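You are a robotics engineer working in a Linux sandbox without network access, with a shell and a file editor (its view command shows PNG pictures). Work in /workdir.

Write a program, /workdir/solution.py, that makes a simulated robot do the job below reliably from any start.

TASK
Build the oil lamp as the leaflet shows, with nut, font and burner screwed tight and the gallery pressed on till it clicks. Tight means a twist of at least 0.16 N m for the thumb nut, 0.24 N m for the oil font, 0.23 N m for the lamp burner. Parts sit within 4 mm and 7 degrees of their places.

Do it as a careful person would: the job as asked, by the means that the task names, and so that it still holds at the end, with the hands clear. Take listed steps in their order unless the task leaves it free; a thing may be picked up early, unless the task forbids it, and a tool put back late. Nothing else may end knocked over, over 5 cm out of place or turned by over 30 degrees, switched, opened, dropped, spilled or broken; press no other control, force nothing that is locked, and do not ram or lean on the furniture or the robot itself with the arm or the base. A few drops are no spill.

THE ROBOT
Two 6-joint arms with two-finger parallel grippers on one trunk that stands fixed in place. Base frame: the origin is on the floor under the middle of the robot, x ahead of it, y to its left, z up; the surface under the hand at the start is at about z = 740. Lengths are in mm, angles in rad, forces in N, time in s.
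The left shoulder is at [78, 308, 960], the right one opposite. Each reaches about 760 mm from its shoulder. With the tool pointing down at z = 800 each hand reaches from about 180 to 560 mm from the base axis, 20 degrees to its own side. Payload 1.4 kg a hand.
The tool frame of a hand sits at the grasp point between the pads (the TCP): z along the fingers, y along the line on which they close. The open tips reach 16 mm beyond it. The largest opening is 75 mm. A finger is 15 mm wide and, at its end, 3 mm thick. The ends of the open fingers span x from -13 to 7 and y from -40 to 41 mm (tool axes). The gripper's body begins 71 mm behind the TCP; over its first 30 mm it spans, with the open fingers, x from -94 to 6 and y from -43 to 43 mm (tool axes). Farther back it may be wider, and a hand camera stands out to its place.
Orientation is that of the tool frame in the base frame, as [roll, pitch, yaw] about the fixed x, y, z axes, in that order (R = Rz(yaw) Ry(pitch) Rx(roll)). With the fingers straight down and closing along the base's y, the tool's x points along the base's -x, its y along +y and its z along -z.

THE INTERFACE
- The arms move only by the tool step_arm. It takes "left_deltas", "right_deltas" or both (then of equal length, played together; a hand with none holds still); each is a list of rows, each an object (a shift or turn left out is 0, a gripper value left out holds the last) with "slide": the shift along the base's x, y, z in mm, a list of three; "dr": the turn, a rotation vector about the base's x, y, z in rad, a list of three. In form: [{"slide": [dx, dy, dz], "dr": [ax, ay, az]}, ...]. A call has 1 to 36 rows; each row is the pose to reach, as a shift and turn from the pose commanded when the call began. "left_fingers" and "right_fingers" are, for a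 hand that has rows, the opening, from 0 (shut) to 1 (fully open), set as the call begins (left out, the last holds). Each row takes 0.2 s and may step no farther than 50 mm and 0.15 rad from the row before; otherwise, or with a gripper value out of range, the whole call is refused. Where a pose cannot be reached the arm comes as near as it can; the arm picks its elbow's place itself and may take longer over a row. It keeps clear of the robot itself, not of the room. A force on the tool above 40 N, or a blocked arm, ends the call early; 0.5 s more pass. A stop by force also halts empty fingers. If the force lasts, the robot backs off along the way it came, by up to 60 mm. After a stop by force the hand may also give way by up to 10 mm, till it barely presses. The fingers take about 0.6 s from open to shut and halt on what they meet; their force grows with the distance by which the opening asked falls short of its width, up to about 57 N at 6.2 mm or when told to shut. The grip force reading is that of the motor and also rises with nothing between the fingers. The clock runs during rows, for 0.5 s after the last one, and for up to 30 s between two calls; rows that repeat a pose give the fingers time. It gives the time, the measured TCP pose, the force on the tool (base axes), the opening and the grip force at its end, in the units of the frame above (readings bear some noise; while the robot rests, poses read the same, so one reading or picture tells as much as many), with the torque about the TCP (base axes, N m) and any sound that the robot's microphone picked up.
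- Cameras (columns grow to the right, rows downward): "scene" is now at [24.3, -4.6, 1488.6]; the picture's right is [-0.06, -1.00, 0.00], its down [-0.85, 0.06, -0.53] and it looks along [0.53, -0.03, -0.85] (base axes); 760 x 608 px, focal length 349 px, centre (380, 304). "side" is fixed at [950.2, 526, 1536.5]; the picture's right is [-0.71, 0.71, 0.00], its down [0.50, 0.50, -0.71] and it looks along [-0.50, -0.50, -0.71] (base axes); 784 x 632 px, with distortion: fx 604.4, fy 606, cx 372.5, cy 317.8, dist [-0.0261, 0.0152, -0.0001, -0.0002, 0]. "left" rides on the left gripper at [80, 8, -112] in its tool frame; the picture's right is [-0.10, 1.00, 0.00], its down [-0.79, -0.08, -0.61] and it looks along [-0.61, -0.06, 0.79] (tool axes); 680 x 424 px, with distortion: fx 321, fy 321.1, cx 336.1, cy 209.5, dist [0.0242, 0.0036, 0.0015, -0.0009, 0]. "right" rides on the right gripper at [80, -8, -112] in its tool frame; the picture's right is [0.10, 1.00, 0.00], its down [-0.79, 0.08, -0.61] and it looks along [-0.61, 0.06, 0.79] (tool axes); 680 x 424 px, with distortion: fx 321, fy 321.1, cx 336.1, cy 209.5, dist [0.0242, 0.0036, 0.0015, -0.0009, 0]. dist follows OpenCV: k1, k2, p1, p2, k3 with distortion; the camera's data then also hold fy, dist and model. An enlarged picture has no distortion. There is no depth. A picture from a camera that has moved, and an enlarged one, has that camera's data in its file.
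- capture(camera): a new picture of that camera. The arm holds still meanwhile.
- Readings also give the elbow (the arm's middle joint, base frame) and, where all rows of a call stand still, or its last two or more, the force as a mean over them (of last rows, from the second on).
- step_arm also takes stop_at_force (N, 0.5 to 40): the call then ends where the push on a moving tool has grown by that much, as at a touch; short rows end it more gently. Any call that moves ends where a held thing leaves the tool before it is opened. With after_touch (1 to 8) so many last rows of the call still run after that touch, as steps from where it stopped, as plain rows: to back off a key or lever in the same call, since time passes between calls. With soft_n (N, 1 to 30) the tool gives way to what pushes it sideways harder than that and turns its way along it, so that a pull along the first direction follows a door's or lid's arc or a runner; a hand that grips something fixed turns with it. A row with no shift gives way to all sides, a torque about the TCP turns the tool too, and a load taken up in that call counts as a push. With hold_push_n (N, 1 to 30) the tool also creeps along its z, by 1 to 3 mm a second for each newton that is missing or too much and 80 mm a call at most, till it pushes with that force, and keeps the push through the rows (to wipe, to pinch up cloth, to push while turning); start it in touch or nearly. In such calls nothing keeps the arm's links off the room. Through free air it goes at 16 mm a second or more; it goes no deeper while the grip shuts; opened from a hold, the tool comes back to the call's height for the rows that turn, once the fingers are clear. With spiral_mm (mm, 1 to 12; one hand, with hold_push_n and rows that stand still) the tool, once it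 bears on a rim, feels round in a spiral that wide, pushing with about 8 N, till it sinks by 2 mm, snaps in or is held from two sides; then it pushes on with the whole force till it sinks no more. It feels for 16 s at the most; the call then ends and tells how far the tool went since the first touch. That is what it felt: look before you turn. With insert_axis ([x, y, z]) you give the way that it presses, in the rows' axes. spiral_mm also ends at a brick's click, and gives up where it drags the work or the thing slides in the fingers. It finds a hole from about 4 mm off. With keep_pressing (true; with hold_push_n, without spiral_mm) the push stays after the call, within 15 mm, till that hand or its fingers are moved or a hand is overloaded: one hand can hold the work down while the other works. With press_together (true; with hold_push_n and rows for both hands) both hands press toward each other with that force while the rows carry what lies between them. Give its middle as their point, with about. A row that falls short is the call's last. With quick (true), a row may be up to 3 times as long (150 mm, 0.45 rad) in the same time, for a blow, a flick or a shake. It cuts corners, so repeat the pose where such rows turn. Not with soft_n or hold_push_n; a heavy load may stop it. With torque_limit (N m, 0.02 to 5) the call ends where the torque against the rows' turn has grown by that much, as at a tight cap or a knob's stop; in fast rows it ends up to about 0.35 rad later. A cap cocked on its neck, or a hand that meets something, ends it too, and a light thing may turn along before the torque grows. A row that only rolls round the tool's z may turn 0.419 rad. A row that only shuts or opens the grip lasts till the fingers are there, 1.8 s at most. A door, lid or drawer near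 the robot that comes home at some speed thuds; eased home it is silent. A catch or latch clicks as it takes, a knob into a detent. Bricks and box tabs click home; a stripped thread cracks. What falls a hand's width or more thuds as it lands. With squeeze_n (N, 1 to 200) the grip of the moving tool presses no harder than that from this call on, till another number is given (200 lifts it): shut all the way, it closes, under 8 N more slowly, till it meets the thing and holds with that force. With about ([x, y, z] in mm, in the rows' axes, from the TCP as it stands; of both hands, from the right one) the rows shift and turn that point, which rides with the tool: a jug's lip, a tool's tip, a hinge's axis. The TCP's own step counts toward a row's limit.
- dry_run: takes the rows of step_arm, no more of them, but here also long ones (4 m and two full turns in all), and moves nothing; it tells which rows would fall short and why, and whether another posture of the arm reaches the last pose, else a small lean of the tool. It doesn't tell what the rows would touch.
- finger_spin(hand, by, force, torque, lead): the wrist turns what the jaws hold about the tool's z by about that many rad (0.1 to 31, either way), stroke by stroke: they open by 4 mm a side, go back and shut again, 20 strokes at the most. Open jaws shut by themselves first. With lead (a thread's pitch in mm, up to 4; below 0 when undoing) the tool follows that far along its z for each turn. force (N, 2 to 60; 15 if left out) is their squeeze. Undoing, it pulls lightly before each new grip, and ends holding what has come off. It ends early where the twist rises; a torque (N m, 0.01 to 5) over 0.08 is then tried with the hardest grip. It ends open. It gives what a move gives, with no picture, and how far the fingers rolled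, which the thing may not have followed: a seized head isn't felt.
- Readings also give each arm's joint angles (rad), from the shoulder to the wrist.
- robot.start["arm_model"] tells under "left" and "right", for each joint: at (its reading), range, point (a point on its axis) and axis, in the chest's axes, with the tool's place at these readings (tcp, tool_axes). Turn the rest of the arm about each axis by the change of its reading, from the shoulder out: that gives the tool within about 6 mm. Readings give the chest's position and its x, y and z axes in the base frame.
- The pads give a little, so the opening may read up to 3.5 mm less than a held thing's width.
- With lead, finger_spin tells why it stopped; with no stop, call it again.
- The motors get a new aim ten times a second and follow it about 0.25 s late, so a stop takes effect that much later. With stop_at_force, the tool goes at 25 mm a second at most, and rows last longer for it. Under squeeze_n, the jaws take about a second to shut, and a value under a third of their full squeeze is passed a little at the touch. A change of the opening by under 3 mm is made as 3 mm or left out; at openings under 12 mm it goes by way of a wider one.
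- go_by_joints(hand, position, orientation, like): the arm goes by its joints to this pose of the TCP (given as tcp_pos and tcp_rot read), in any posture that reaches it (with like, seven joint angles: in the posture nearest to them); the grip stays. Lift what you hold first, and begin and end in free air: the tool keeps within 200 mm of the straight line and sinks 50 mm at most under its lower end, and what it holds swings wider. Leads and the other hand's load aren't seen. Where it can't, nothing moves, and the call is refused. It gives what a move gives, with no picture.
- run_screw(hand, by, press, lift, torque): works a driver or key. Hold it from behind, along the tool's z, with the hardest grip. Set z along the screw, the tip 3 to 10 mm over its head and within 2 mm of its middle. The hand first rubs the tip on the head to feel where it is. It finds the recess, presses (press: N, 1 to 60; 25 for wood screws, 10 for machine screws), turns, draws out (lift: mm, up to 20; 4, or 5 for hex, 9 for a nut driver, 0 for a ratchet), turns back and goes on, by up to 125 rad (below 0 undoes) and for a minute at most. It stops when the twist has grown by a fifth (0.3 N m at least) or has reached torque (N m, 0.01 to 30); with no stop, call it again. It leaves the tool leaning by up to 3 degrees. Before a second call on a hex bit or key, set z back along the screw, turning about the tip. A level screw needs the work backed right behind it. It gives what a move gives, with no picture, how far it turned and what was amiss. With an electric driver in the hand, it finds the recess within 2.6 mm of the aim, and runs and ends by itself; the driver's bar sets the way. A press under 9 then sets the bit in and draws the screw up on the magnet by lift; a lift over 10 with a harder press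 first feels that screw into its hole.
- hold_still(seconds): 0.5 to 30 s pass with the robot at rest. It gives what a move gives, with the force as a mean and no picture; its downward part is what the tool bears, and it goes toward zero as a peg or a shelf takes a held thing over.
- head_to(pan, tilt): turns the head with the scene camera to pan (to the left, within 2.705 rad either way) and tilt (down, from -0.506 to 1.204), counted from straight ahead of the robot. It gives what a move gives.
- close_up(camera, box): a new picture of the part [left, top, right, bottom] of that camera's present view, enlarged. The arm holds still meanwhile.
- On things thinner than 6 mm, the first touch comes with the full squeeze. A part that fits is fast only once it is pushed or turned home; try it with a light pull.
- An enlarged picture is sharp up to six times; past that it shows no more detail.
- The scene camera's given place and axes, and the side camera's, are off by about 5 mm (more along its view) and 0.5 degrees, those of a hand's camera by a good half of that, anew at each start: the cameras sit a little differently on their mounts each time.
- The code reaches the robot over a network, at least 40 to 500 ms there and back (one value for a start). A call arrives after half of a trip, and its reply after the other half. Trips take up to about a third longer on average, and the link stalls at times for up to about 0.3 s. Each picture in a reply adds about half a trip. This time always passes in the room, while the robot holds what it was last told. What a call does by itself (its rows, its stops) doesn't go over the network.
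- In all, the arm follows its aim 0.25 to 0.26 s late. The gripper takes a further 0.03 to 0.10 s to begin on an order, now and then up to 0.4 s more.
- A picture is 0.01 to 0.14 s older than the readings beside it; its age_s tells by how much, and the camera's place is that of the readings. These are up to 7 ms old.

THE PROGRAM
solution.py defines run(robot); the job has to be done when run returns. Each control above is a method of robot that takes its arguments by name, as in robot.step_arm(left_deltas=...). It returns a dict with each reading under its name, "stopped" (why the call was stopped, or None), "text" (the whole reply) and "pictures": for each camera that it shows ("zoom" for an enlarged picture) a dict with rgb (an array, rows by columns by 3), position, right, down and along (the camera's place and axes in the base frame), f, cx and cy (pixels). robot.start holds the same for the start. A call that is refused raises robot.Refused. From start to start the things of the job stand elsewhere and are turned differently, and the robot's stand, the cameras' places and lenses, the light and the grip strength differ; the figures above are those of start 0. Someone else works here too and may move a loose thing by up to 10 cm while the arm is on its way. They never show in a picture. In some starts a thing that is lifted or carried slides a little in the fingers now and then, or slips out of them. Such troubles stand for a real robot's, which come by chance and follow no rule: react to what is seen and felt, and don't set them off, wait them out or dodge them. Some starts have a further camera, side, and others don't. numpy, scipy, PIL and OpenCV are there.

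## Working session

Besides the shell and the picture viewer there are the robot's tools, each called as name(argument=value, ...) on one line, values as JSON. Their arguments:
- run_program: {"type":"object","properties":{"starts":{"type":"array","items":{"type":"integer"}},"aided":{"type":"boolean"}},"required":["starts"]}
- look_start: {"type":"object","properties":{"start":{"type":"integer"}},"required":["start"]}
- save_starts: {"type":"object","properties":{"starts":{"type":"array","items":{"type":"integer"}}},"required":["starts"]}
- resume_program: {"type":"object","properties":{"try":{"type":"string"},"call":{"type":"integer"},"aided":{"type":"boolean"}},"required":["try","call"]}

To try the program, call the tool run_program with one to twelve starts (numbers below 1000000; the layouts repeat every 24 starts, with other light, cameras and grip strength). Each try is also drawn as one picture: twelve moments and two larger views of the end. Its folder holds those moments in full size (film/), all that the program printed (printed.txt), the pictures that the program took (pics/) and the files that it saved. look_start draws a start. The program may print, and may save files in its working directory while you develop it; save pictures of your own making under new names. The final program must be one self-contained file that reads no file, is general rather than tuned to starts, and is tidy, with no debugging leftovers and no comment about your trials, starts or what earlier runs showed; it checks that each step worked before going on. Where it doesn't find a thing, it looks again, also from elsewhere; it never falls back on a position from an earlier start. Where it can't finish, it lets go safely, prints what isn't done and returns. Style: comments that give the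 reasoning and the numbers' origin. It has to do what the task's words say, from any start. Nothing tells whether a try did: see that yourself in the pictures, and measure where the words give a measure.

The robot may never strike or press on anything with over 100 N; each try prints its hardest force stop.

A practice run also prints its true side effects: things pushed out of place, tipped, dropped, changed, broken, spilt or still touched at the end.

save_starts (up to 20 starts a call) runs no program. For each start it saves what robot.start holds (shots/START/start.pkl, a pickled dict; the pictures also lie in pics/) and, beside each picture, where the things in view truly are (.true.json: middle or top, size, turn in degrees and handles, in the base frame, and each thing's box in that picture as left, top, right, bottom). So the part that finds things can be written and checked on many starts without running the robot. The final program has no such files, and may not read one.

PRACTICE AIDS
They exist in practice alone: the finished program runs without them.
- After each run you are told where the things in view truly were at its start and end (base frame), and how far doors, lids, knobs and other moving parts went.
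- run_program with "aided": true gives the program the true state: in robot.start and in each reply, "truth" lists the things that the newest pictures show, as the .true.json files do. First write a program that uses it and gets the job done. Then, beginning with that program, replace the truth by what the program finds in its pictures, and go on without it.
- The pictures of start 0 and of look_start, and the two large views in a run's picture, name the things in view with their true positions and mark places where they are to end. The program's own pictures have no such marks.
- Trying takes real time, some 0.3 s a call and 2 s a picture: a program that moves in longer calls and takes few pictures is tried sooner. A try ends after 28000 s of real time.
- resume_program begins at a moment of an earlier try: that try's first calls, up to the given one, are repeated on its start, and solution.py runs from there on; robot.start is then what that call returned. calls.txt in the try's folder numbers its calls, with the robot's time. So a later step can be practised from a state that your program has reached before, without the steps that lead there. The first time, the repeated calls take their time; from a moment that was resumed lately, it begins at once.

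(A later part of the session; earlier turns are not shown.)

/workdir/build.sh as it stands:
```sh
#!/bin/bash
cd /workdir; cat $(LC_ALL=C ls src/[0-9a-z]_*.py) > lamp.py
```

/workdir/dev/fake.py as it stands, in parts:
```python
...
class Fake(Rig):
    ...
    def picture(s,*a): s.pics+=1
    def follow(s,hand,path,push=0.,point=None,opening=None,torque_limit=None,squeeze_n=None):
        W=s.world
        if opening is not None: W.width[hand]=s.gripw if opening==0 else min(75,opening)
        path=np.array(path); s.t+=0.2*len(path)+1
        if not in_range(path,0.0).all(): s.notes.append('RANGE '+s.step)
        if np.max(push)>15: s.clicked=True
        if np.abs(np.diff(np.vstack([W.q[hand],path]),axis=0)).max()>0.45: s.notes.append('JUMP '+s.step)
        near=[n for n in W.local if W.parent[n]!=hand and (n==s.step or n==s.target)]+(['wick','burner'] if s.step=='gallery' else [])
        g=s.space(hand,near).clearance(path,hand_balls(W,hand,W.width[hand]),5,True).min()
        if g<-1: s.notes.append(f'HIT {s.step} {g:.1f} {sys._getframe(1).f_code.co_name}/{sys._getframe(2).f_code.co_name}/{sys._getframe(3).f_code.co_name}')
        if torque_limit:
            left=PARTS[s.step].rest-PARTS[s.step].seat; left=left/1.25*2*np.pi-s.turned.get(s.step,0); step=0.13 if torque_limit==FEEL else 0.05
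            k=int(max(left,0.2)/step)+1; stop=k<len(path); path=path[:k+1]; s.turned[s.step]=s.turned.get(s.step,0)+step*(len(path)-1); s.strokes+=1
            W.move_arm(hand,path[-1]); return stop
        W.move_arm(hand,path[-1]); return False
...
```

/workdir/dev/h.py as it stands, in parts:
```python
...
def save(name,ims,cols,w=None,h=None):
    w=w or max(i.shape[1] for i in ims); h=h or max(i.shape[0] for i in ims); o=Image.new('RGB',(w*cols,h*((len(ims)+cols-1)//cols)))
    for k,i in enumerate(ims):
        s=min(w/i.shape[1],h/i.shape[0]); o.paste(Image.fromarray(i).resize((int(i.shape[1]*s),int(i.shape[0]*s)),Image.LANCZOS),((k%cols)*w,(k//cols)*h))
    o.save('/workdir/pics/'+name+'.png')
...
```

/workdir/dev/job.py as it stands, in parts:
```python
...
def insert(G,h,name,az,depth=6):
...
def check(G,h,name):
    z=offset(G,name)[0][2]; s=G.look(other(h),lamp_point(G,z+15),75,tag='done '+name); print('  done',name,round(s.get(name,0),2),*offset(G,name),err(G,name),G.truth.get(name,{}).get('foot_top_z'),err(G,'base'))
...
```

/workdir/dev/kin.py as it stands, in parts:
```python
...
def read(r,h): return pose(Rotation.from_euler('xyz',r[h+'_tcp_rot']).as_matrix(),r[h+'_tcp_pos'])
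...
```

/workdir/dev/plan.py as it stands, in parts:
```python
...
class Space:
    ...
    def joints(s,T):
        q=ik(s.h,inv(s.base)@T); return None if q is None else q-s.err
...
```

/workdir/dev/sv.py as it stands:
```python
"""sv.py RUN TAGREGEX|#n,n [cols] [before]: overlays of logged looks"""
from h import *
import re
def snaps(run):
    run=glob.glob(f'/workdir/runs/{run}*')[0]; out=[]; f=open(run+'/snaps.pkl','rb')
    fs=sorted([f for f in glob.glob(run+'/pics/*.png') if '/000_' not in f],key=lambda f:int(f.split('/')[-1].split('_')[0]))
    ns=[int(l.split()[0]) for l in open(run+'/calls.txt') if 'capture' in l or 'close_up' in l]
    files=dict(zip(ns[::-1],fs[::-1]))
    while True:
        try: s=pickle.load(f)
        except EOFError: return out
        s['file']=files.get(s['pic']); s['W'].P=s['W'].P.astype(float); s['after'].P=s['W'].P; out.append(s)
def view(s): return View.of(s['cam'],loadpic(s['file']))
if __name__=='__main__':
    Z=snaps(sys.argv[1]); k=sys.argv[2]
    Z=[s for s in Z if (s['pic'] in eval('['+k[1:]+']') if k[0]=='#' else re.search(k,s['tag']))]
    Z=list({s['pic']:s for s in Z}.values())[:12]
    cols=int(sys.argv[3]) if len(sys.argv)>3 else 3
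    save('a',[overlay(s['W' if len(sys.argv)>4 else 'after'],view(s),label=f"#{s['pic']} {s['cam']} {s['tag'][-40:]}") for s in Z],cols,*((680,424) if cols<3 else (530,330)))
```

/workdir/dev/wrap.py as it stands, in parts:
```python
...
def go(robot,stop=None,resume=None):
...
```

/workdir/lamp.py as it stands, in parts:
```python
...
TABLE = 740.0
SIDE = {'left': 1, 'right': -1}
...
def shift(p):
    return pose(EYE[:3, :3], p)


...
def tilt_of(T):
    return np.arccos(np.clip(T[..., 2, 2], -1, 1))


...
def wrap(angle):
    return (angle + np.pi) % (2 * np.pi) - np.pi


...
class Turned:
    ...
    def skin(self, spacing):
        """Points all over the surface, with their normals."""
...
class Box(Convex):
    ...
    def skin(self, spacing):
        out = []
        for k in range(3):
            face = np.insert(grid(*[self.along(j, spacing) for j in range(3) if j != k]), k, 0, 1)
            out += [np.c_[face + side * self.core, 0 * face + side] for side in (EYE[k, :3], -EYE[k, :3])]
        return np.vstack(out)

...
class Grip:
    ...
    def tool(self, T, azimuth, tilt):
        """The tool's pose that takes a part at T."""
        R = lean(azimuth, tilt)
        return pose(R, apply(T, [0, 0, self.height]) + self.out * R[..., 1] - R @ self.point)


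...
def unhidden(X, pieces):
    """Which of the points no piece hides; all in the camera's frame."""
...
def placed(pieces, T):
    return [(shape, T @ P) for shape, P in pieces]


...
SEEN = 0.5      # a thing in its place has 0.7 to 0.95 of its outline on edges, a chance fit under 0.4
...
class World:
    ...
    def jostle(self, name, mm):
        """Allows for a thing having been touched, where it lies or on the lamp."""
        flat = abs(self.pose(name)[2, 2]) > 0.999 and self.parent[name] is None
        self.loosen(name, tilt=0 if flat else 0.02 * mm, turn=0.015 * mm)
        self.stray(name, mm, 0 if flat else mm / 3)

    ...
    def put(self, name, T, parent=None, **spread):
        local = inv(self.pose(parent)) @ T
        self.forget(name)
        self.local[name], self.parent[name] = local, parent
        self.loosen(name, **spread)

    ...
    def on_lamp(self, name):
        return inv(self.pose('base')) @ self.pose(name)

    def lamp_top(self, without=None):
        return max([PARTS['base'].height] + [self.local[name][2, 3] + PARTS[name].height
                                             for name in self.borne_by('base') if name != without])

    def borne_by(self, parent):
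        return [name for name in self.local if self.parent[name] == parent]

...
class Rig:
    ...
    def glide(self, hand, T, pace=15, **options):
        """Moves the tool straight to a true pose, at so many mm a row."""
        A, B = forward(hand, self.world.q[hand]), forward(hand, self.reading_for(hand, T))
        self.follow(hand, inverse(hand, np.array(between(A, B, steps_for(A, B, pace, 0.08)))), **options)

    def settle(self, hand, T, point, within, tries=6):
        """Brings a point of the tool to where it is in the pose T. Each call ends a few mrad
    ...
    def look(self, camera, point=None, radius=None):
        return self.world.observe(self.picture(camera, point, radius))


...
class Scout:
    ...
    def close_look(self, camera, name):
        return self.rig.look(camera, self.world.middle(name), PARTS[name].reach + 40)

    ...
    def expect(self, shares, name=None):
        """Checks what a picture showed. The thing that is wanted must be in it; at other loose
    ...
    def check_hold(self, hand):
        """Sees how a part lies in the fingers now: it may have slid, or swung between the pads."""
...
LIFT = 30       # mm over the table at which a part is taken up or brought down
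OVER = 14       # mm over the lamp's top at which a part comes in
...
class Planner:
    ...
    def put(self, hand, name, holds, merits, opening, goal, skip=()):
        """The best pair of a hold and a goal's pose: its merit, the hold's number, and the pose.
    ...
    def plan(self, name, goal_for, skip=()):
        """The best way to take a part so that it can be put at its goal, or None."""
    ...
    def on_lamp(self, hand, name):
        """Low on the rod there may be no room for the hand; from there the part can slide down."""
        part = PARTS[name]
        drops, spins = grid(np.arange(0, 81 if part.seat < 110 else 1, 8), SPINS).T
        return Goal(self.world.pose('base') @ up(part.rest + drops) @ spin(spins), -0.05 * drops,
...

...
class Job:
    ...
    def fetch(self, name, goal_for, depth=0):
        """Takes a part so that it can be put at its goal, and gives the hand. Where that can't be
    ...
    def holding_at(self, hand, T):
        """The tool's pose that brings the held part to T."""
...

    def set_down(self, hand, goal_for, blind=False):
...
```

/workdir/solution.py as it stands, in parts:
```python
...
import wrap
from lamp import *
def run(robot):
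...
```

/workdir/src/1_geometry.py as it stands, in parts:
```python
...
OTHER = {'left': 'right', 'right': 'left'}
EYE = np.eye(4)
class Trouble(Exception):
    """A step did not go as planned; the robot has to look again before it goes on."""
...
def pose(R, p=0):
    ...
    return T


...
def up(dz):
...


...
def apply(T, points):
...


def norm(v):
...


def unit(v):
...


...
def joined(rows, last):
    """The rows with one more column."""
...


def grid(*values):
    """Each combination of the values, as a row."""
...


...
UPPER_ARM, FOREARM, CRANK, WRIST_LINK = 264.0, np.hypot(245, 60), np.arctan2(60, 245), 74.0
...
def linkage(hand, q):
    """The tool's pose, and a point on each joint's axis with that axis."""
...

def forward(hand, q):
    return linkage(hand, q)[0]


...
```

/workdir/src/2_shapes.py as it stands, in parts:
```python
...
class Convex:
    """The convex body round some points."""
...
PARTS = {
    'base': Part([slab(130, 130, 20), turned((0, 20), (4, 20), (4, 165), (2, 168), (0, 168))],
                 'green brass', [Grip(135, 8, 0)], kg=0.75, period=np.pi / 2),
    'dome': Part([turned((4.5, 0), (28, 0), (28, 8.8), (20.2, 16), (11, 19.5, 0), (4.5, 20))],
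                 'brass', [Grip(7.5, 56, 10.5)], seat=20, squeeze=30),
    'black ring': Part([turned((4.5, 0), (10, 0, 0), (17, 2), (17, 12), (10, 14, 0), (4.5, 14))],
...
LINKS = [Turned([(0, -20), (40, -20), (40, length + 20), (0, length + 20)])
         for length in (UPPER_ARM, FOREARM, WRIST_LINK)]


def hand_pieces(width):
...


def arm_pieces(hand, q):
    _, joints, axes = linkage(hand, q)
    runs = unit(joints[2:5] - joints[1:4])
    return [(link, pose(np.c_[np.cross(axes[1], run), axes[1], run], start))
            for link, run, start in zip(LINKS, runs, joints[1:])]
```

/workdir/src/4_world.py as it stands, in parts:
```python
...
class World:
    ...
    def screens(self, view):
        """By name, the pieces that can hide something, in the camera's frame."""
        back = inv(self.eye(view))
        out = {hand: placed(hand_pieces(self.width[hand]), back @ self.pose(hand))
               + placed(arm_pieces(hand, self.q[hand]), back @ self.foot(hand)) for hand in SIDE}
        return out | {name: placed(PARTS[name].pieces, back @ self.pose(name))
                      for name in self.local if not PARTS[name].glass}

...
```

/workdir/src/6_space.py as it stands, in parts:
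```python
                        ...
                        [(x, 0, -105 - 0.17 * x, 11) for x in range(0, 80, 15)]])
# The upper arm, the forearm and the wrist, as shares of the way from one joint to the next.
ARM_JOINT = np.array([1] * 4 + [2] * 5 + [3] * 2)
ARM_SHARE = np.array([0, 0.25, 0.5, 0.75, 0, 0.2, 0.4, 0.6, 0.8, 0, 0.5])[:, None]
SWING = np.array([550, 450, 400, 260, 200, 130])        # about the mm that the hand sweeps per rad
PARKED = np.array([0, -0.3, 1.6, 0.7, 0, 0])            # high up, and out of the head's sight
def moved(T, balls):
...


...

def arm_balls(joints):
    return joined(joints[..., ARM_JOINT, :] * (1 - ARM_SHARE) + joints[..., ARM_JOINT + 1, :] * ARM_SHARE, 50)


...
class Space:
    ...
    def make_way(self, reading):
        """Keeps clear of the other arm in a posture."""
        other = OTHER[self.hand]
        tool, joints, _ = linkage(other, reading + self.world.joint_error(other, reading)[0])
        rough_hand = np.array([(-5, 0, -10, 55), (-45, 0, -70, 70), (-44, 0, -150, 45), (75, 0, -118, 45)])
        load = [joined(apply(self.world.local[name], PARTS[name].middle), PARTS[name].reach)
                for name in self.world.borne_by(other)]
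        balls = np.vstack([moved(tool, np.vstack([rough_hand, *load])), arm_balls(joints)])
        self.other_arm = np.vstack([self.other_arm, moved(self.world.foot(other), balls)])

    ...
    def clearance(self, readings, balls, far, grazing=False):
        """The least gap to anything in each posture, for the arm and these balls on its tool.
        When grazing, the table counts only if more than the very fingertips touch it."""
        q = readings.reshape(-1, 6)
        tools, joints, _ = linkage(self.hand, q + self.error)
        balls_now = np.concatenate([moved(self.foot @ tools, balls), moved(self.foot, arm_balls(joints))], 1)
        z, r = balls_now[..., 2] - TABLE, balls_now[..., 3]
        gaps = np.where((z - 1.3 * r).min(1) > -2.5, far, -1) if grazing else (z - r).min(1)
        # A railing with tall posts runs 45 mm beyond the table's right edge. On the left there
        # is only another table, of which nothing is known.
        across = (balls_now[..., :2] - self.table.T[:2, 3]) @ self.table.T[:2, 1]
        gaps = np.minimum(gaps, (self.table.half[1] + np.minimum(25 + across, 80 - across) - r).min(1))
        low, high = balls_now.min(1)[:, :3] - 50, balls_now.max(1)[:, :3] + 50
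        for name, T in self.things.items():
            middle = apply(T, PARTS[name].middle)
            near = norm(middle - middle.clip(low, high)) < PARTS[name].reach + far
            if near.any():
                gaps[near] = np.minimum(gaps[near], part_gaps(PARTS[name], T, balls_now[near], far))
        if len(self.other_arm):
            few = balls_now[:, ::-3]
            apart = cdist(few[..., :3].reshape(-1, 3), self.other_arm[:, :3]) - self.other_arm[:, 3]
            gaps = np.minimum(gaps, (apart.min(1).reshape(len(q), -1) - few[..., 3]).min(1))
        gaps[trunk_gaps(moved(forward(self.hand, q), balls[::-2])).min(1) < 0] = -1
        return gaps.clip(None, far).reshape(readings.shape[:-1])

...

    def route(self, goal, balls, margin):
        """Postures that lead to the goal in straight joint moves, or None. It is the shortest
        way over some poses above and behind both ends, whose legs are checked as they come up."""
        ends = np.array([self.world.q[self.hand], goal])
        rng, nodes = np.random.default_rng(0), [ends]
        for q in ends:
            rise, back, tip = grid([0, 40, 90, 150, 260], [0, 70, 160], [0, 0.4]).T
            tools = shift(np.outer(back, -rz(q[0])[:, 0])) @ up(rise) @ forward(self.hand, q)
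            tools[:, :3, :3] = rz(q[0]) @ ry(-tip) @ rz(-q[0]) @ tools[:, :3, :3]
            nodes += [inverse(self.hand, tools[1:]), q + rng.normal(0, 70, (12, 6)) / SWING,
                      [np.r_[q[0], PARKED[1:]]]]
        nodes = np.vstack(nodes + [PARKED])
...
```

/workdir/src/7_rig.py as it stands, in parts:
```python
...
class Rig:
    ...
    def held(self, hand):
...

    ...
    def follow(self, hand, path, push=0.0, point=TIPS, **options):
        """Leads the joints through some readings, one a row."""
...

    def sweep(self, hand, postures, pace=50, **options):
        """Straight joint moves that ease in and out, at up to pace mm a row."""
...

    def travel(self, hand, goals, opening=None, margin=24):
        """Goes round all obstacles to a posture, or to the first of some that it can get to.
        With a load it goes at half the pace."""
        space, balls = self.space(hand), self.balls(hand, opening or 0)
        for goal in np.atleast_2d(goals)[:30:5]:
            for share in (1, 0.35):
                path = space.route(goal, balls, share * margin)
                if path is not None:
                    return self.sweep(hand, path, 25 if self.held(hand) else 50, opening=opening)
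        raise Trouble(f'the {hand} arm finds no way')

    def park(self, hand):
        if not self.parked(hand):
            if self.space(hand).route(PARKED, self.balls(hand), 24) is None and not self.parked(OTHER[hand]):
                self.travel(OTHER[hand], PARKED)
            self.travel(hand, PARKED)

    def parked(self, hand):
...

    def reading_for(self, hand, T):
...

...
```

run_program(starts=[0], aided=true)

```text
start 0: the program crashed; ended at 0 s after 0 calls; force stops 0; side effects: none; picture: runs/026_start0/film.png
truly, at the start (base frame, mm): lamp base middle [593.0, 67.0, 824.0], turned -72.0 degrees; foot dome middle [484.0, 388.0, 750.0], turned -5.0 degrees; black ring middle [368.0, 57.0, 747.0], turned 159.0 degrees; lamp stem middle [673.0, 360.0, 759.0], turned -79.0 degrees; brass ring middle [289.0, 294.0, 746.0], turned 173.0 degrees; glass bead middle [266.0, 27.0, 752.0], turned 69.0 degrees; brass cup middle [349.0, -230.0, 747.0], turned -121.0 degrees; shade holder middle [561.0, -246.0, 753.0], turned 46.0 degrees; round wick middle [516.0, 305.0, 752.0], turned -45.0 degrees; flame spreader middle [684.0, -103.0, 754.0], turned 172.0 degrees; glass chimney middle [302.0, 386.0, 796.0], turned -102.0 degrees; lamp shade middle [613.0, 248.0, 778.0], turned 103.0 degrees; shade crown middle [320.0, -426.0, 749.0], turned 124.0 degrees; thumb nut middle [378.0, 348.0, 746.0], turned 137.0 degrees; oil font middle [415.0, 194.0, 776.0], turned -20.0 degrees; lamp burner middle [420.0, -327.0, 760.0], turned -121.0 degrees
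truly, at the end (base frame, mm): lamp base middle [593.0, 67.0, 824.0], turned -72.0 degrees; foot dome middle [484.0, 388.0, 750.0], turned -5.0 degrees; black ring middle [368.0, 57.0, 747.0], turned 159.0 degrees; lamp stem middle [673.0, 360.0, 759.0], turned -79.0 degrees; brass ring middle [289.0, 294.0, 746.0], turned 173.0 degrees; glass bead middle [266.0, 27.0, 752.0], turned 69.0 degrees; brass cup middle [349.0, -230.0, 747.0], turned -121.0 degrees; shade holder middle [561.0, -246.0, 753.0], turned 46.0 degrees; round wick middle [516.0, 305.0, 752.0], turned -45.0 degrees; flame spreader middle [684.0, -103.0, 754.0], turned 172.0 degrees; glass chimney middle [302.0, 386.0, 796.0], turned -102.0 degrees; lamp shade middle [613.0, 248.0, 778.0], turned 103.0 degrees; shade crown middle [320.0, -426.0, 749.0], turned 124.0 degrees; thumb nut middle [378.0, 348.0, 746.0], turned 137.0 degrees; oil font middle [415.0, 194.0, 776.0], turned -20.0 degrees; lamp burner middle [420.0, -327.0, 760.0], turned -121.0 degrees
Traceback (most recent call last):
  File "solution.py", line 8, in run
    print(xy,cdist([xy],things).min())
    ~~~~~^^^^^^^^^^^^^^^^^^^^^^^^^^^^^
  File "/workdir/dev/wrap.py", line 70, in say
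    if a[0].startswith('Trouble'):
       ^^^^^^^^^^^^^^^
AttributeError: 'numpy.ndarray' object has no attribute 'startswith'
```

```bash
cd /workdir; sed -i 's/^from lamp import \*$/from lamp import *\ndel print/' solution.py; head -5 solution.py
```

```text
import sys; sys.path.insert(0,'/workdir/dev')
import wrap
from lamp import *
del print
def run(robot):
```

run_program(starts=[0], aided=true)

```text
start 0: the program crashed; ended at 82 s after 52 calls; force stops 0; side effects: none; picture: runs/027_start0/film.png
truly, at the start (base frame, mm): lamp base middle [593.0, 67.0, 824.0], turned -72.0 degrees; foot dome middle [484.0, 388.0, 750.0], turned -5.0 degrees; black ring middle [368.0, 57.0, 747.0], turned 159.0 degrees; lamp stem middle [673.0, 360.0, 759.0], turned -79.0 degrees; brass ring middle [289.0, 294.0, 746.0], turned 173.0 degrees; glass bead middle [266.0, 27.0, 752.0], turned 69.0 degrees; brass cup middle [349.0, -230.0, 747.0], turned -121.0 degrees; shade holder middle [561.0, -246.0, 753.0], turned 46.0 degrees; round wick middle [516.0, 305.0, 752.0], turned -45.0 degrees; flame spreader middle [684.0, -103.0, 754.0], turned 172.0 degrees; glass chimney middle [302.0, 386.0, 796.0], turned -102.0 degrees; lamp shade middle [613.0, 248.0, 778.0], turned 103.0 degrees; shade crown middle [320.0, -426.0, 749.0], turned 124.0 degrees; thumb nut middle [378.0, 348.0, 746.0], turned 137.0 degrees; oil font middle [415.0, 194.0, 776.0], turned -20.0 degrees; lamp burner middle [420.0, -327.0, 760.0], turned -121.0 degrees
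truly, at the end (base frame, mm): lamp base middle [593.0, 67.0, 824.0], turned -72.0 degrees; foot dome middle [484.0, 388.0, 750.0], turned -5.0 degrees; black ring middle [368.0, 57.0, 747.0], turned 159.0 degrees; lamp stem middle [673.0, 360.0, 759.0], turned -79.0 degrees; brass ring middle [289.0, 294.0, 746.0], turned 173.0 degrees; glass bead middle [266.0, 27.0, 752.0], turned 69.0 degrees; brass cup middle [349.0, -230.0, 747.0], turned -121.0 degrees; shade holder middle [561.0, -246.0, 753.0], turned 46.0 degrees; round wick middle [516.0, 305.0, 752.0], turned -45.0 degrees; flame spreader middle [684.0, -103.0, 754.0], turned 172.0 degrees; glass chimney middle [302.0, 386.0, 796.0], turned -102.0 degrees; lamp shade middle [613.0, 248.0, 778.0], turned 103.0 degrees; shade crown middle [320.0, -426.0, 749.0], turned 124.0 degrees; thumb nut middle [378.0, 348.0, 746.0], turned 137.0 degrees; oil font middle [415.0, 194.0, 776.0], turned -20.0 degrees; lamp burner middle [420.0, -327.0, 760.0], turned -121.0 degrees
.26 tip [469.4 100.3 733. ]
21 F [-1.3  0.5 21.1] dq [ 0.   0.1  0.1  0.1  0.  -0. ] pos 103 rot 0.30 tip [468.1 100.5 732.5]
24 F [-0.9  0.5 22.7] dq [-0.   0.1  0.1  0.1  0.  -0. ] pos 115 rot 0.33 tip [465.8 102.3 730.9]
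27 F [-2.  -0.1 25.5] dq [ 0.   0.1  0.1  0.1  0.  -0. ] pos 126 rot 0.37 tip [463.7 103.2 727.6]
30 F [-2.6  1.4 28.9] dq [ 0.   0.2  0.1  0.2  0.  -0. ] pos 139 rot 0.41 tip [461.9 102.4 726.3]
33 F [-3.5  1.6 30.3] dq [ 0.   0.2  0.1  0.2  0.  -0. ] pos 152 rot 0.46 tip [461.7 103.4 725.7]
36 the left arm stopped: stopped in row 3 (left hand): the arm was blocked (hand on something outside); the commanded pose is now the measured one 5, 1.567, 0.208]
right_elbow: [113.8, -289.0, 1222.1]
chest position: [-0.2, 0.0, 960.0]
chest axes: [[1.0, 0.0, 0.0], [0.0, 1.0, 0.0], [0.0, 0.0, 1.0]]
head pan, tilt: [-0.065, 1.018]
stops so far: 2
tilt 42 stopped in row 10 (left hand): the force on the tool changed by as much as was asked; the commanded pose now lies on the row's line, as far along as the tool got [471.9  98.5 731.5]
12 F [-0.4 -0.1 12.4] dq [-0.   0.1  0.   0.1  0.  -0. ] pos 83 rot 0.26 tip [469.2 100.2 729.4]
15 F [-1.4  0.4 15.8] dq [ 0.   0.1  0.1  0.2  0.  -0. ] pos 103 rot 0.31 tip [468.1 100.3 728.4]
18 F [-2.2  0.3 18.5] dq [-0.   0.1  0.1  0.2  0.  -0. ] pos 123 rot 0.38 tip [467.7 101.8 728.2]
21 the left arm stopped: stopped in row 3 (left hand): the arm was blocked (hand on something outside); the commanded pose is now the measured one 5, 1.567, 0.208]
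right_elbow: [113.8, -289.0, 1222.1]
chest position: [-0.2, 0.0, 960.0]
chest axes: [[1.0, 0.0, 0.0], [0.0, 1.0, 0.0], [0.0, 0.0, 1.0]]
head pan, tilt: [-0.065, 1.018]
stops so far: 3
Traceback (most recent call last):
  File "solution.py", line 16, in run
    R.sweep(h,[inverse(h,at(150))]); R.glide(h,at(30))
                                     ~~~~~~~^^^^^^^^^^
  File "/workdir/runs/027_start0/lamp_used.py", line 1497, in glide
    A, B = forward(hand, self.world.q[hand]), forward(hand, self.reading_for(hand, T))
                                                            ~~~~~~~~~~~~~~~~^^^^^^^^^
  File "/workdir/runs/027_start0/lamp_used.py", line 1492, in reading_for
    raise Trouble(f'the {hand} arm falls short')
lamp.Trouble: the left arm falls short
```

```bash
cd /workdir; head -24 runs/027_start0/printed.txt | cut -c1-200 | grep -v -E "^(right_|chest|head|stops)"
```

```text
[470. 100.] 108.90821823902914
tilt 11 stopped in row 8 (left hand): the force on the tool changed by as much as was asked; the commanded pose now lies on the row's line, as far along as the tool got [470.1  99.  738.3]
12 F [ 3.2 -1.6 11.4] dq [ 0.   0.1  0.  -0.  -0.  -0. ] pos 43 rot 0.09 tip [468.6  98.8 737.6]
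15 F [ 6.  -2.  13.9] dq [-0.   0.1  0.  -0.   0.  -0. ] pos 53 rot 0.11 tip [468.9 100.  737.3]
18 F [-5.4  1.9 16.8] dq [-0.   0.1  0.1 -0.  -0.  -0. ] pos 63 rot 0.13 tip [468.5 101.1 736.9]
21 F [-2.9  0.8 21. ] dq [ 0.   0.1  0.1 -0.  -0.  -0. ] pos 74 rot 0.16 tip [468.2 100.  736.8]
24 F [ 0.4  0.  24.3] dq [ 0.   0.1  0.1 -0.   0.  -0. ] pos 83 rot 0.18 tip [467.2 100.1 736. ]
27 F [-1.6  1.3 26.4] dq [-0.   0.1  0.1 -0.   0.  -0. ] pos 93 rot 0.20 tip [467.2 101.3 735.7]
30 F [ 1.2 -0.4 29.2] dq [-0.   0.2  0.1 -0.   0.  -0. ] pos 101 rot 0.22 tip [464.7 102.  733.7]
33 F [-0.6 -0.3 30.6] dq [ 0.   0.2  0.1 -0.   0.  -0. ] pos 108 rot 0.24 tip [463.  102.6 730.2]
36 the left arm stopped: stopped in row 3 (left hand): the arm was blocked (hand on something outside); the commanded pose is now the measured one 5, 1.567, 0.208]
tilt 25 stopped in row 10 (left hand): the force on the tool changed by as much as was asked; the commanded pose now lies on the row's line, as far along as the tool got [472.5  98.3 734.9]
12 F [-1.2  0.6 10.6] dq [-0.   0.1  0.   0.1  0.  -0. ] pos 60 rot 0.17 tip [470.7  99.7 733.5]
15 F [ 0.  -1.  14.9] dq [0.  0.1 0.  0.1 0.  0. ] pos 75 rot 0.22 tip [470.   99.7 733.4]
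18 F [ 0.4 -0.2 19.2] dq [ 0.   0.1  0.1  0.1  0.  -0. ] pos 90 rot 0.26 tip [469.4 100.3 733. ]
21 F [-1.3  0.5 21.1] dq [ 0.   0.1  0.1  0.1  0.  -0. ] pos 103 rot 0.30 tip [468.1 100.5 732.5]
24 F [-0.9  0.5 22.7] dq [-0.   0.1  0.1  0.1  0.  -0. ] pos 115 rot 0.33 tip [465.8 102.3 730.9]
27 F [-2.  -0.1 25.5] dq [ 0.   0.1  0.1  0.1  0.  -0. ] pos 126 rot 0.37 tip [463.7 103.2 727.6]
30 F [-2.6  1.4 28.9] dq [ 0.   0.2  0.1  0.2  0.  -0. ] pos 139 rot 0.41 tip [461.9 102.4 726.3]
```

```bash
cd /workdir
python3 - <<'E'
import re
def sub(f,a,b,n=1):
    s=open(f).read(); assert s.count(a)>=1,(f,a); assert n==0 or s.count(a)==n,(f,a,s.count(a)); open(f,'w').write(s.replace(a,b))
g='src/1_geometry.py'
sub(g,'''def forward(hand, q):''','''def bends(joints, axes):
    """The corners of the arm, from its shoulder to its wrist. The forearm is cranked at the elbow."""
    run = joints[..., 3, :] - joints[..., 2, :]
    crank = np.sin(CRANK) * (np.sin(CRANK) * run + np.cos(CRANK) * np.cross(run, axes[..., 2, :]))
    return np.insert(joints[..., 1:5, :], 2, joints[..., 2, :] + crank, -2)


def forward(hand, q):''')
g='src/2_shapes.py'
sub(g,'''         for length in (UPPER_ARM, FOREARM, WRIST_LINK)]
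''','''         for length in (UPPER_ARM, 60, 245, WRIST_LINK)]
CAMERA = Convex(np.vstack([grid([0], [-8, 8], [-97, -113]), grid([68, 108], [-24, 24], [-102, -142])]))
''')
sub(g,'''    runs = unit(joints[2:5] - joints[1:4])
    return [(link, pose(np.c_[np.cross(axes[1], run), axes[1], run], start))
            for link, run, start in zip(LINKS, runs, joints[1:])]''','''    corners = bends(joints, axes)
    return [(link, pose(np.c_[np.cross(axes[1], run), axes[1], run], start))
            for link, run, start in zip(LINKS, unit(np.diff(corners, axis=0)), corners)]''')
g='src/4_world.py'
sub(g,'''        out = {hand: placed(hand_pieces(self.width[hand]), back @ self.pose(hand))
''','''        out = {hand: placed(hand_pieces(self.width[hand]) + [(CAMERA, EYE)] * (hand != view.camera),
                            back @ self.pose(hand))
''')
g='src/6_space.py'
sub(g,'''# The upper arm, the forearm and the wrist, as shares of the way from one joint to the next.
ARM_JOINT = np.array([1] * 4 + [2] * 5 + [3] * 2)
ARM_SHARE = np.array([0, 0.25, 0.5, 0.75, 0, 0.2, 0.4, 0.6, 0.8, 0, 0.5])[:, None]''','''# The upper arm, the elbow, the forearm and the wrist, as shares of the way from bend to bend.
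ARM_BEND = np.array([0] * 4 + [1] + [2] * 5 + [3] * 2)
ARM_SHARE = np.array([0, 0.25, 0.5, 0.75, 0, 0, 0.2, 0.4, 0.6, 0.8, 0, 0.5])[:, None]''')
sub(g,'''def arm_balls(joints):
    return joined(joints[..., ARM_JOINT, :] * (1 - ARM_SHARE) + joints[..., ARM_JOINT + 1, :] * ARM_SHARE, 50)''','''def arm_balls(joints, axes):
    corners = bends(joints, axes)
    return joined(corners[..., ARM_BEND, :] * (1 - ARM_SHARE) + corners[..., ARM_BEND + 1, :] * ARM_SHARE, 50)''')
sub(g,"tool, joints, _ = linkage(other,","tool, *arm = linkage(other,")
sub(g,"np.vstack([rough_hand, *load])), arm_balls(joints)])","np.vstack([rough_hand, *load])), arm_balls(*arm)])")
sub(g,"tools, joints, _ = linkage(self.hand, q + self.error)","tools, *arm = linkage(self.hand, q + self.error)")
sub(g,"moved(self.foot, arm_balls(joints))","moved(self.foot, arm_balls(*arm))")
sub(g,'''    def route(self, goal, balls, margin):
        """Postures that lead to the goal in straight joint moves, or None. It is the shortest
        way over some poses above and behind both ends, whose legs are checked as they come up."""
        ends = np.array([self.world.q[self.hand], goal])''','''    def route(self, start, goal, balls, margin):
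        """Postures that lead to the goal in straight joint moves, or None. It is the shortest
        way over some poses above and behind both ends, whose legs are checked as they come up."""
        ends = np.array([start, goal])''')
g='src/7_rig.py'
sub(g,'''    def travel(self, hand, goals, opening=None, margin=24):
        """Goes round all obstacles to a posture, or to the first of some that it can get to.
        With a load it goes at half the pace."""
        space, balls = self.space(hand), self.balls(hand, opening or 0)
        for goal in np.atleast_2d(goals)[:30:5]:
            for share in (1, 0.35):
                path = space.route(goal, balls, share * margin)
                if path is not None:
                    return self.sweep(hand, path, 25 if self.held(hand) else 50, opening=opening)
        raise Trouble(f'the {hand} arm finds no way')

    def park(self, hand):
        if not self.parked(hand):
            if self.space(hand).route(PARKED, self.balls(hand), 24) is None and not self.parked(OTHER[hand]):
                self.travel(OTHER[hand], PARKED)
            self.travel(hand, PARKED)
''','''    def way(self, hand, start, goals, opening=None, margin=24):
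        """The postures that lead round all obstacles to a goal, or to the first of some that the
        hand can get to."""
        space, balls = self.space(hand), self.balls(hand, opening or 0)
        for goal in np.atleast_2d(goals)[:30:5]:
            for share in (1, 0.35):
                path = space.route(start, goal, balls, share * margin)
                if path is not None:
                    return path
        raise Trouble(f'the {hand} arm finds no way')

    def travel(self, hand, goals, opening=None, margin=24):
        """Goes that way; with a load, at half the pace."""
        path = self.way(hand, self.world.q[hand], goals, opening, margin)
        self.sweep(hand, path, 25 if self.held(hand) else 50, opening=opening)

    def hop(self, hand, T, height):
        """Lifts a heavy load, carries it and sets it down at the tool pose T, all in one call: the
        arm gives by up to 100 mm under it, and at rest the robot takes that for being blocked."""
        world, part = self.world, PARTS[self.held(hand)]
        stops = [self.reading_for(hand, U) for U in (up(height) @ world.pose(hand), up(height) @ T, T)]
        postures = np.array([world.q[hand], stops[0], *self.way(hand, *stops[:2]), stops[2]])
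        lengths = norm(np.diff(postures, axis=0) * SWING)
        lengths[[0, -1]] = lengths.sum() / 6        # up and down, it goes slowly
        along = np.r_[0, np.cumsum(lengths)] / lengths.sum()
        path = np.transpose([np.interp(np.arange(-2, 31) / 27, along, column) for column in postures.T])
        resting = np.r_[0.7, 0.4, 0.15, np.zeros(26), 0.15, 0.4, 0.7, 1]     # the table's share of the weight
        self.follow(hand, path, 9.81 * part.kg * resting, apply(world.local[self.held(hand)], part.mass_centre))

    def park(self, hand):
        if not self.parked(hand):
            free = self.space(hand).route(self.world.q[hand], PARKED, self.balls(hand), 24) is not None
            if not free and not self.parked(OTHER[hand]):
                self.travel(OTHER[hand], PARKED)
            self.travel(hand, PARKED)
''')
E
./build.sh; cat > /tmp/t.py <<'E'
import sys; sys.path.insert(0,'/workdir/dev')
from sv import *
ims=[]
for run,n in (('025_start7',232),('025_start9',233),('025_start9',234),('025_start9',133)):
    s=[s for s in snaps(run) if s['pic']==n][0]; v=view(s); W=s['after']; im=v.rgb.copy()
    uv=grid(np.arange(0,v.size[0],4),np.arange(0,v.size[1],4)); X=joined((uv-v.c)/v.f,1)*900
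    sc=W.screens(v); hid=~unhidden(X,sc['left']+sc['right'])
    for u in uv[hid]: cv2.circle(im,tuple(map(int,u)),0,(255,0,0),2)
    ims.append(im)
save('a',ims,2,680,544)
E
python3 /tmp/t.py
```

```text
(no output)
```

View /workdir/pics/a.png

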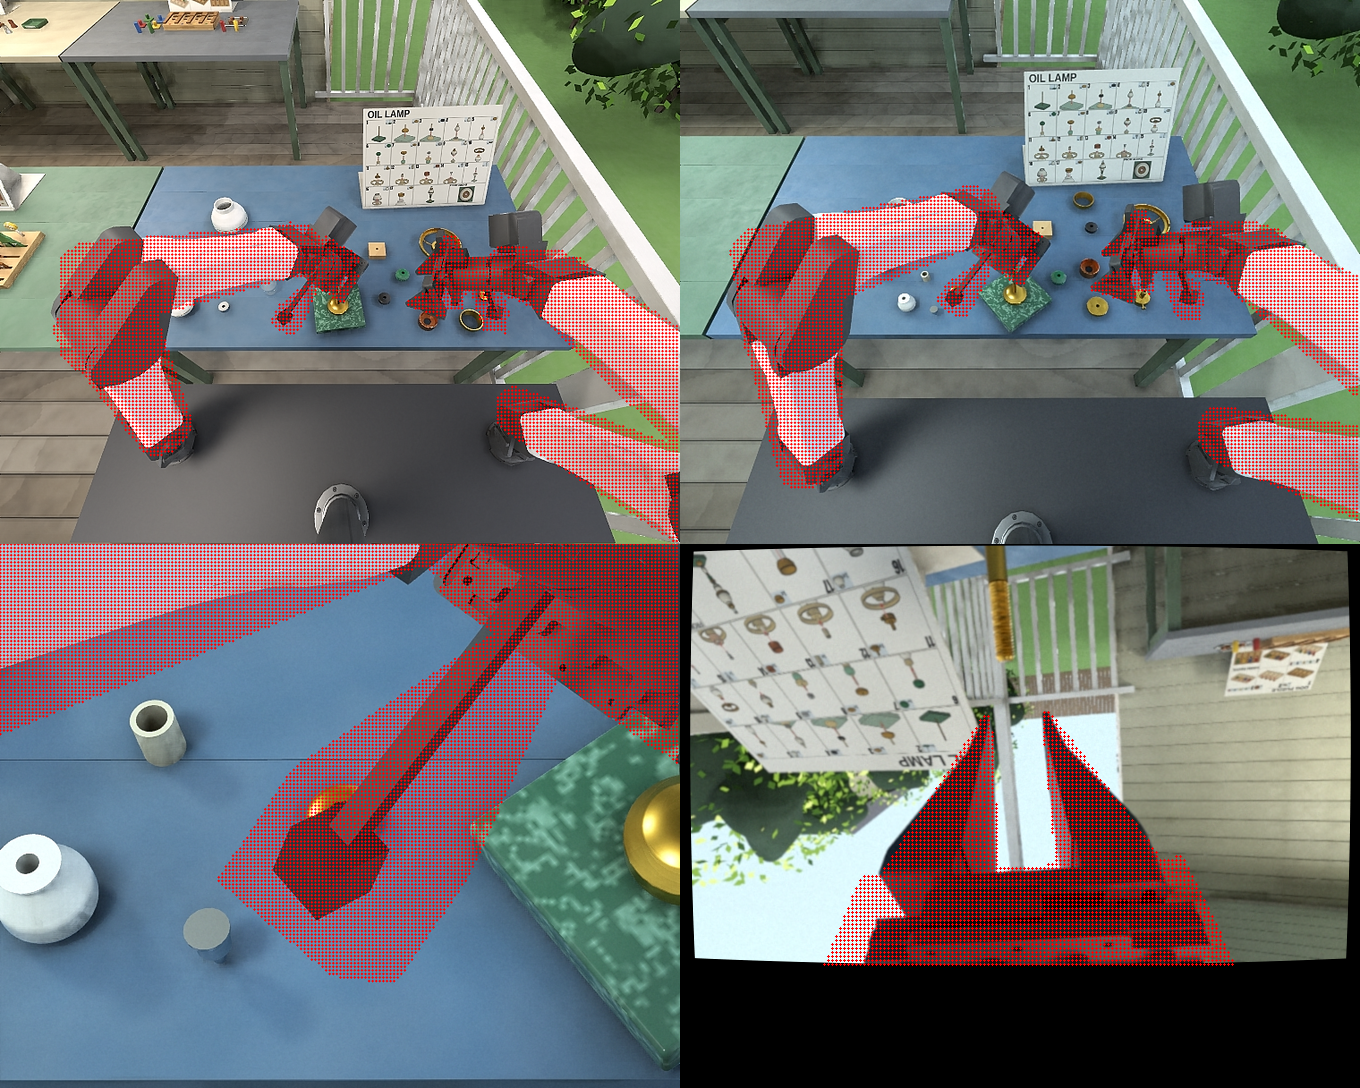

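```bash
cd /workdir; cat > dev/ed.py <<'E'
def sub(f,a,b,n=1):
    import glob
    f=glob.glob(f'/workdir/src/{f}_*.py')[0] if len(f)==1 else f
    s=open(f).read(); assert s.count(a)>=1,(f,a); assert n==0 or s.count(a)==n,(f,a,s.count(a)); open(f,'w').write(s.replace(a,b))
E
python3 - <<'E'
import sys; sys.path.insert(0,'dev')
from ed import sub
sub('1','''    """The corners of the arm, from its shoulder to its wrist. The forearm is cranked at the elbow."""''','''    """The corners of the arm: the forearm is cranked at the elbow, and a motor juts from the wrist."""''')
sub('1','''    return np.insert(joints[..., 1:5, :], 2, joints[..., 2, :] + crank, -2)''','''    corners = joints[..., [1, 2, 2, 3, 4, 4], :]
    corners[..., 2, :] += crank
    corners[..., 5, :] -= 75 * axes[..., 4, :]
    return corners''')
sub('2','(UPPER_ARM, 60, 245, WRIST_LINK)','(UPPER_ARM, 60, 245, WRIST_LINK, 75)')
sub('6','''# The upper arm, the elbow, the forearm and the wrist, as shares of the way from bend to bend.
ARM_BEND = np.array([0] * 4 + [1] + [2] * 5 + [3] * 2)
ARM_SHARE = np.array([0, 0.25, 0.5, 0.75, 0, 0, 0.2, 0.4, 0.6, 0.8, 0, 0.5])[:, None]''','''# Balls along the arm, as shares of the way from one of its bends to the next.
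ARM_BEND = np.array([0] * 4 + [1] + [2] * 5 + [3] * 2 + [4])
ARM_SHARE = np.array([0, 0.25, 0.5, 0.75, 0, 0, 0.2, 0.4, 0.6, 0.8, 0, 0.5, 0.75])[:, None]''')
sub('8','''    def expect(self, shares, name=None):
        """Checks what a picture showed. The thing that is wanted must be in it; at other loose
        things that seem to be gone, the head takes a second look."""
        if name and shares.get(name, 0) < SEEN:
            raise Trouble(f'the {name} is not where it should be')
        for other in self.world.borne_by(None):
            if other != 'leaflet' and shares.get(other, 1) < 0.3:
''','''    def check(self, camera, name=None, close=False):
        """Takes a picture to see that all is in its place. The thing that is wanted must show in
        it, or else in an enlarged one. At other things that seem gone, the head looks closely."""
        shares = self.close_look(camera, name) if close else self.rig.look(camera)
        if name and shares.get(name, 0) < SEEN:
            self.world.jostle(name, 1.5)
            if self.close_look(camera, name).get(name, 0) < SEEN:
                raise Trouble(f'the {name} is not where it should be')
        for other in self.world.borne_by(None):
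            if other not in ('leaflet', name) and shares.get(other, 1) < 0.3:
''')
sub('a','''    def fetch(self, name, goal_for, depth=0):
        """Takes a part so that it can be put at its goal, and gives the hand. Where that can't be
        done at once, it first moves what is in the way, or sets the part down more handily."""''','''    def take(self, name, goal_for, depth=0):
        """Grips a part so that it can be put at its goal, and gives the hand. Where that can't be
        done at once, it first moves what is in the way, or sets the part down more handily."""''')
sub('a','''    def move_aside(self, name, depth=0):''','''    def fetch(self, name, goal_for, depth=0):
        """Takes a part and lifts it clear, from the table or off the lamp."""
        hand = self.take(name, goal_for, depth)
        self.lift(hand)
        self.scout.check_hold(hand)
        return hand

    def lift(self, hand):
        world, name = self.world, self.rig.held(hand)
        rise = TABLE + LIFT - apply(world.pose(name), PARTS[name].skin[:, :3])[:, 2].min()
        if norm(world.on_lamp(name)[:2, 3]) < 30 and tilt_of(world.pose(name)) < 0.5:
            rise = world.lamp_top() + OVER - world.on_lamp(name)[2, 3]
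        elif norm(world.on_lamp(name)[:2, 3]) < PARTS['base'].radius:
            rise += 20
        if rise > 0:
            self.rig.glide(hand, up(rise) @ world.pose(hand), pace=8)

    def move_aside(self, name, depth=0):''')
sub('a',"self.scout.expect(rig.look(hand), name)","self.scout.check(hand, name)",0)
sub('a',"self.scout.expect(self.scout.close_look(hand, name), name)","self.scout.check(hand, name, close=True)")
sub('a',"self.scout.expect(rig.look(hand))","self.scout.check(hand)")
sub('a',"self.scout.expect(self.rig.look(OTHER[hand]))","self.scout.check(OTHER[hand])")
sub('a',"self.scout.expect(self.rig.look('scene'))","self.scout.check('scene')")
sub('a','''        lift = LIFT if world.parent[name] is None else plan.rise
        world.put(name, shift(-aside * tool[:3, 1]) @ T, hand, tilt=0.04, turn=0.03)
        rig.glide(hand, up(lift) @ tool, pace=8)
        self.scout.check_hold(hand)
''','''        world.put(name, shift(-aside * tool[:3, 1]) @ T, hand, tilt=0.04, turn=0.03)
''')
sub('a','''        rig.travel(hand, rig.reading_for(hand, self.holding_at(hand, up(LIFT) @ T)))
        if not blind:
            self.scout.check(hand)
            self.scout.check_hold(hand)
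        rig.settle(hand, self.holding_at(hand, up(6) @ T), world.local[name][:3, 3], 2, tries=3)
        rig.glide(hand, self.holding_at(hand, up(-1.5) @ T), pace=2)
''','''        if name == 'base':
            rig.hop(hand, self.holding_at(hand, T), LIFT)
        else:
            rig.travel(hand, rig.reading_for(hand, self.holding_at(hand, up(LIFT) @ T)))
            if not blind:
                self.scout.check(hand)
                self.scout.check_hold(hand)
            rig.settle(hand, self.holding_at(hand, up(6) @ T), world.local[name][:3, 3], 2, tries=3)
            rig.glide(hand, self.holding_at(hand, up(-1.5) @ T), pace=2)
''')
sub('a',"self.set_down(self.fetch('base', planner.on_site), planner.on_site)","self.set_down(self.take('base', planner.on_site), planner.on_site)")
sub('a','''        """Sets down what a hand holds, or leaves it on the lamp if it is too low to come off."""
        rig, world = self.rig, self.world
        for hand in SIDE:
            name = rig.held(hand)
            if name and name != 'base' and norm(world.on_lamp(name)[:2, 3]) < 30:
                rise = world.lamp_top() + OVER - world.on_lamp(name)[2, 3]
                rig.glide(hand, up(max(rise, 0)) @ world.pose(hand), pace=7)
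            if name:
                self.set_down(hand, self.planner.on_site if name == 'base' else self.planner.on_table, blind=True)
''','''        """Sets down what the hands hold, and draws them clear."""
        rig = self.rig
        for hand in SIDE:
            if rig.held(hand) == 'base':
                self.set_down(hand, self.planner.on_site, blind=True)
            elif rig.held(hand):
                self.lift(hand)
                self.set_down(hand, self.planner.on_table, blind=True)
''')
sub('a',"while force < 36 and not rig.clicked:       # the robot stops a push of 40 N","while force < 32 and not rig.clicked:       # the shoulder's motor gives no more")
E
./build.sh; cat > solution.py <<'E'
import sys; sys.path.insert(0,'/workdir/dev')
import wrap
def run(robot): wrap.go(robot)
E
sed -i 's/def follow(s,hand,path,push=0.,point=None/def follow(s,hand,path,push=0.,point=None/' dev/fake.py; (python3 dev/fake.py 0 7 9 & python3 dev/fake.py 3 5 11; wait) | cut -c1-500
```

```text
0 ok [] cpu 7 robot 1353s pics 292 strokes 34 site [389.88   0.22] black/l26 base/l38 dome/l26 black/l26 stem/l38 brass/r44 bead/r26 cup/r26 nut/l26 [l5 4.0] font/l26 [l25 2.5] holde/r26 burne/r26 [l30 2.5] wick/l26 galle/l26 sprea/r44 chimn/l38 shade/l50 crown/r38 []
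3 ok [] cpu 7 robot 1365s pics 292 strokes 34 site [379.62   9.92] burne/l26 base/l26 dome/l26 black/l26 stem/l26 brass/l14 bead/l26 cup/l32 nut/l26 [l5 4.0] font/l44 [l20 2.5] holde/r26 burne/l26 [l25 2.5] wick/l26 galle/r26 sprea/r26 chimn/l38 shade/l50 crown/r38 []
5 ok [] cpu 7 robot 1347s pics 298 strokes 28 site [339.84  50.14] burne/r26 black/r26 bead/l26 base/l26 dome/l26 black/l26 stem/r26 brass/l26 bead/l26 cup/l8 nut/l26 [l0 4.0] font/l26 [l5 3.9] holde/r26 burne/r26 [l15 2.9] wick/l26 galle/r26 sprea/r26 chimn/l26 shade/l44 crown/r38 []
7 ok [] cpu 8 robot 1451s pics 316 strokes 34 site [389.99   0.36] font/l26 burne/l26 bead/r26 brass/r26 sprea/r26 base/l44 dome/l26 black/r26 stem/l26 brass/r26 bead/r26 cup/r26 nut/l26 [l5 4.0] font/l26 [l25 2.5] holde/r26 burne/l26 [l30 2.5] wick/l20 galle/r26 sprea/r26 chimn/l38 shade/l50 crown/r38 []
11 ok [] cpu 7 robot 1386s pics 298 strokes 34 site [389.85   0.19] burne/l14 chimn/r26 base/l26 dome/r26 black/r26 stem/l26 brass/l26 bead/l26 cup/l26 nut/l26 [l5 4.0] font/l38 [l25 2.5] holde/r26 burne/l26 [l30 2.5] wick/l26 galle/r26 sprea/l26 chimn/r38 shade/l50 crown/r38 []
9 ok [] cpu 7 robot 1428s pics 311 strokes 35 site [419.84  30.13] dome/l26 stem/l26 burne/r26 sprea/l26 base/l62 dome/l26 black/r32 stem/l26 brass/l26 bead/l26 cup/r26 nut/l32 [l5 4.0] font/l26 [l25 2.4] holde/r32 burne/r26 [l25 2.3] wick/l26 galle/r32 sprea/l26 chimn/l38 shade/l50 crown/r50 []
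```

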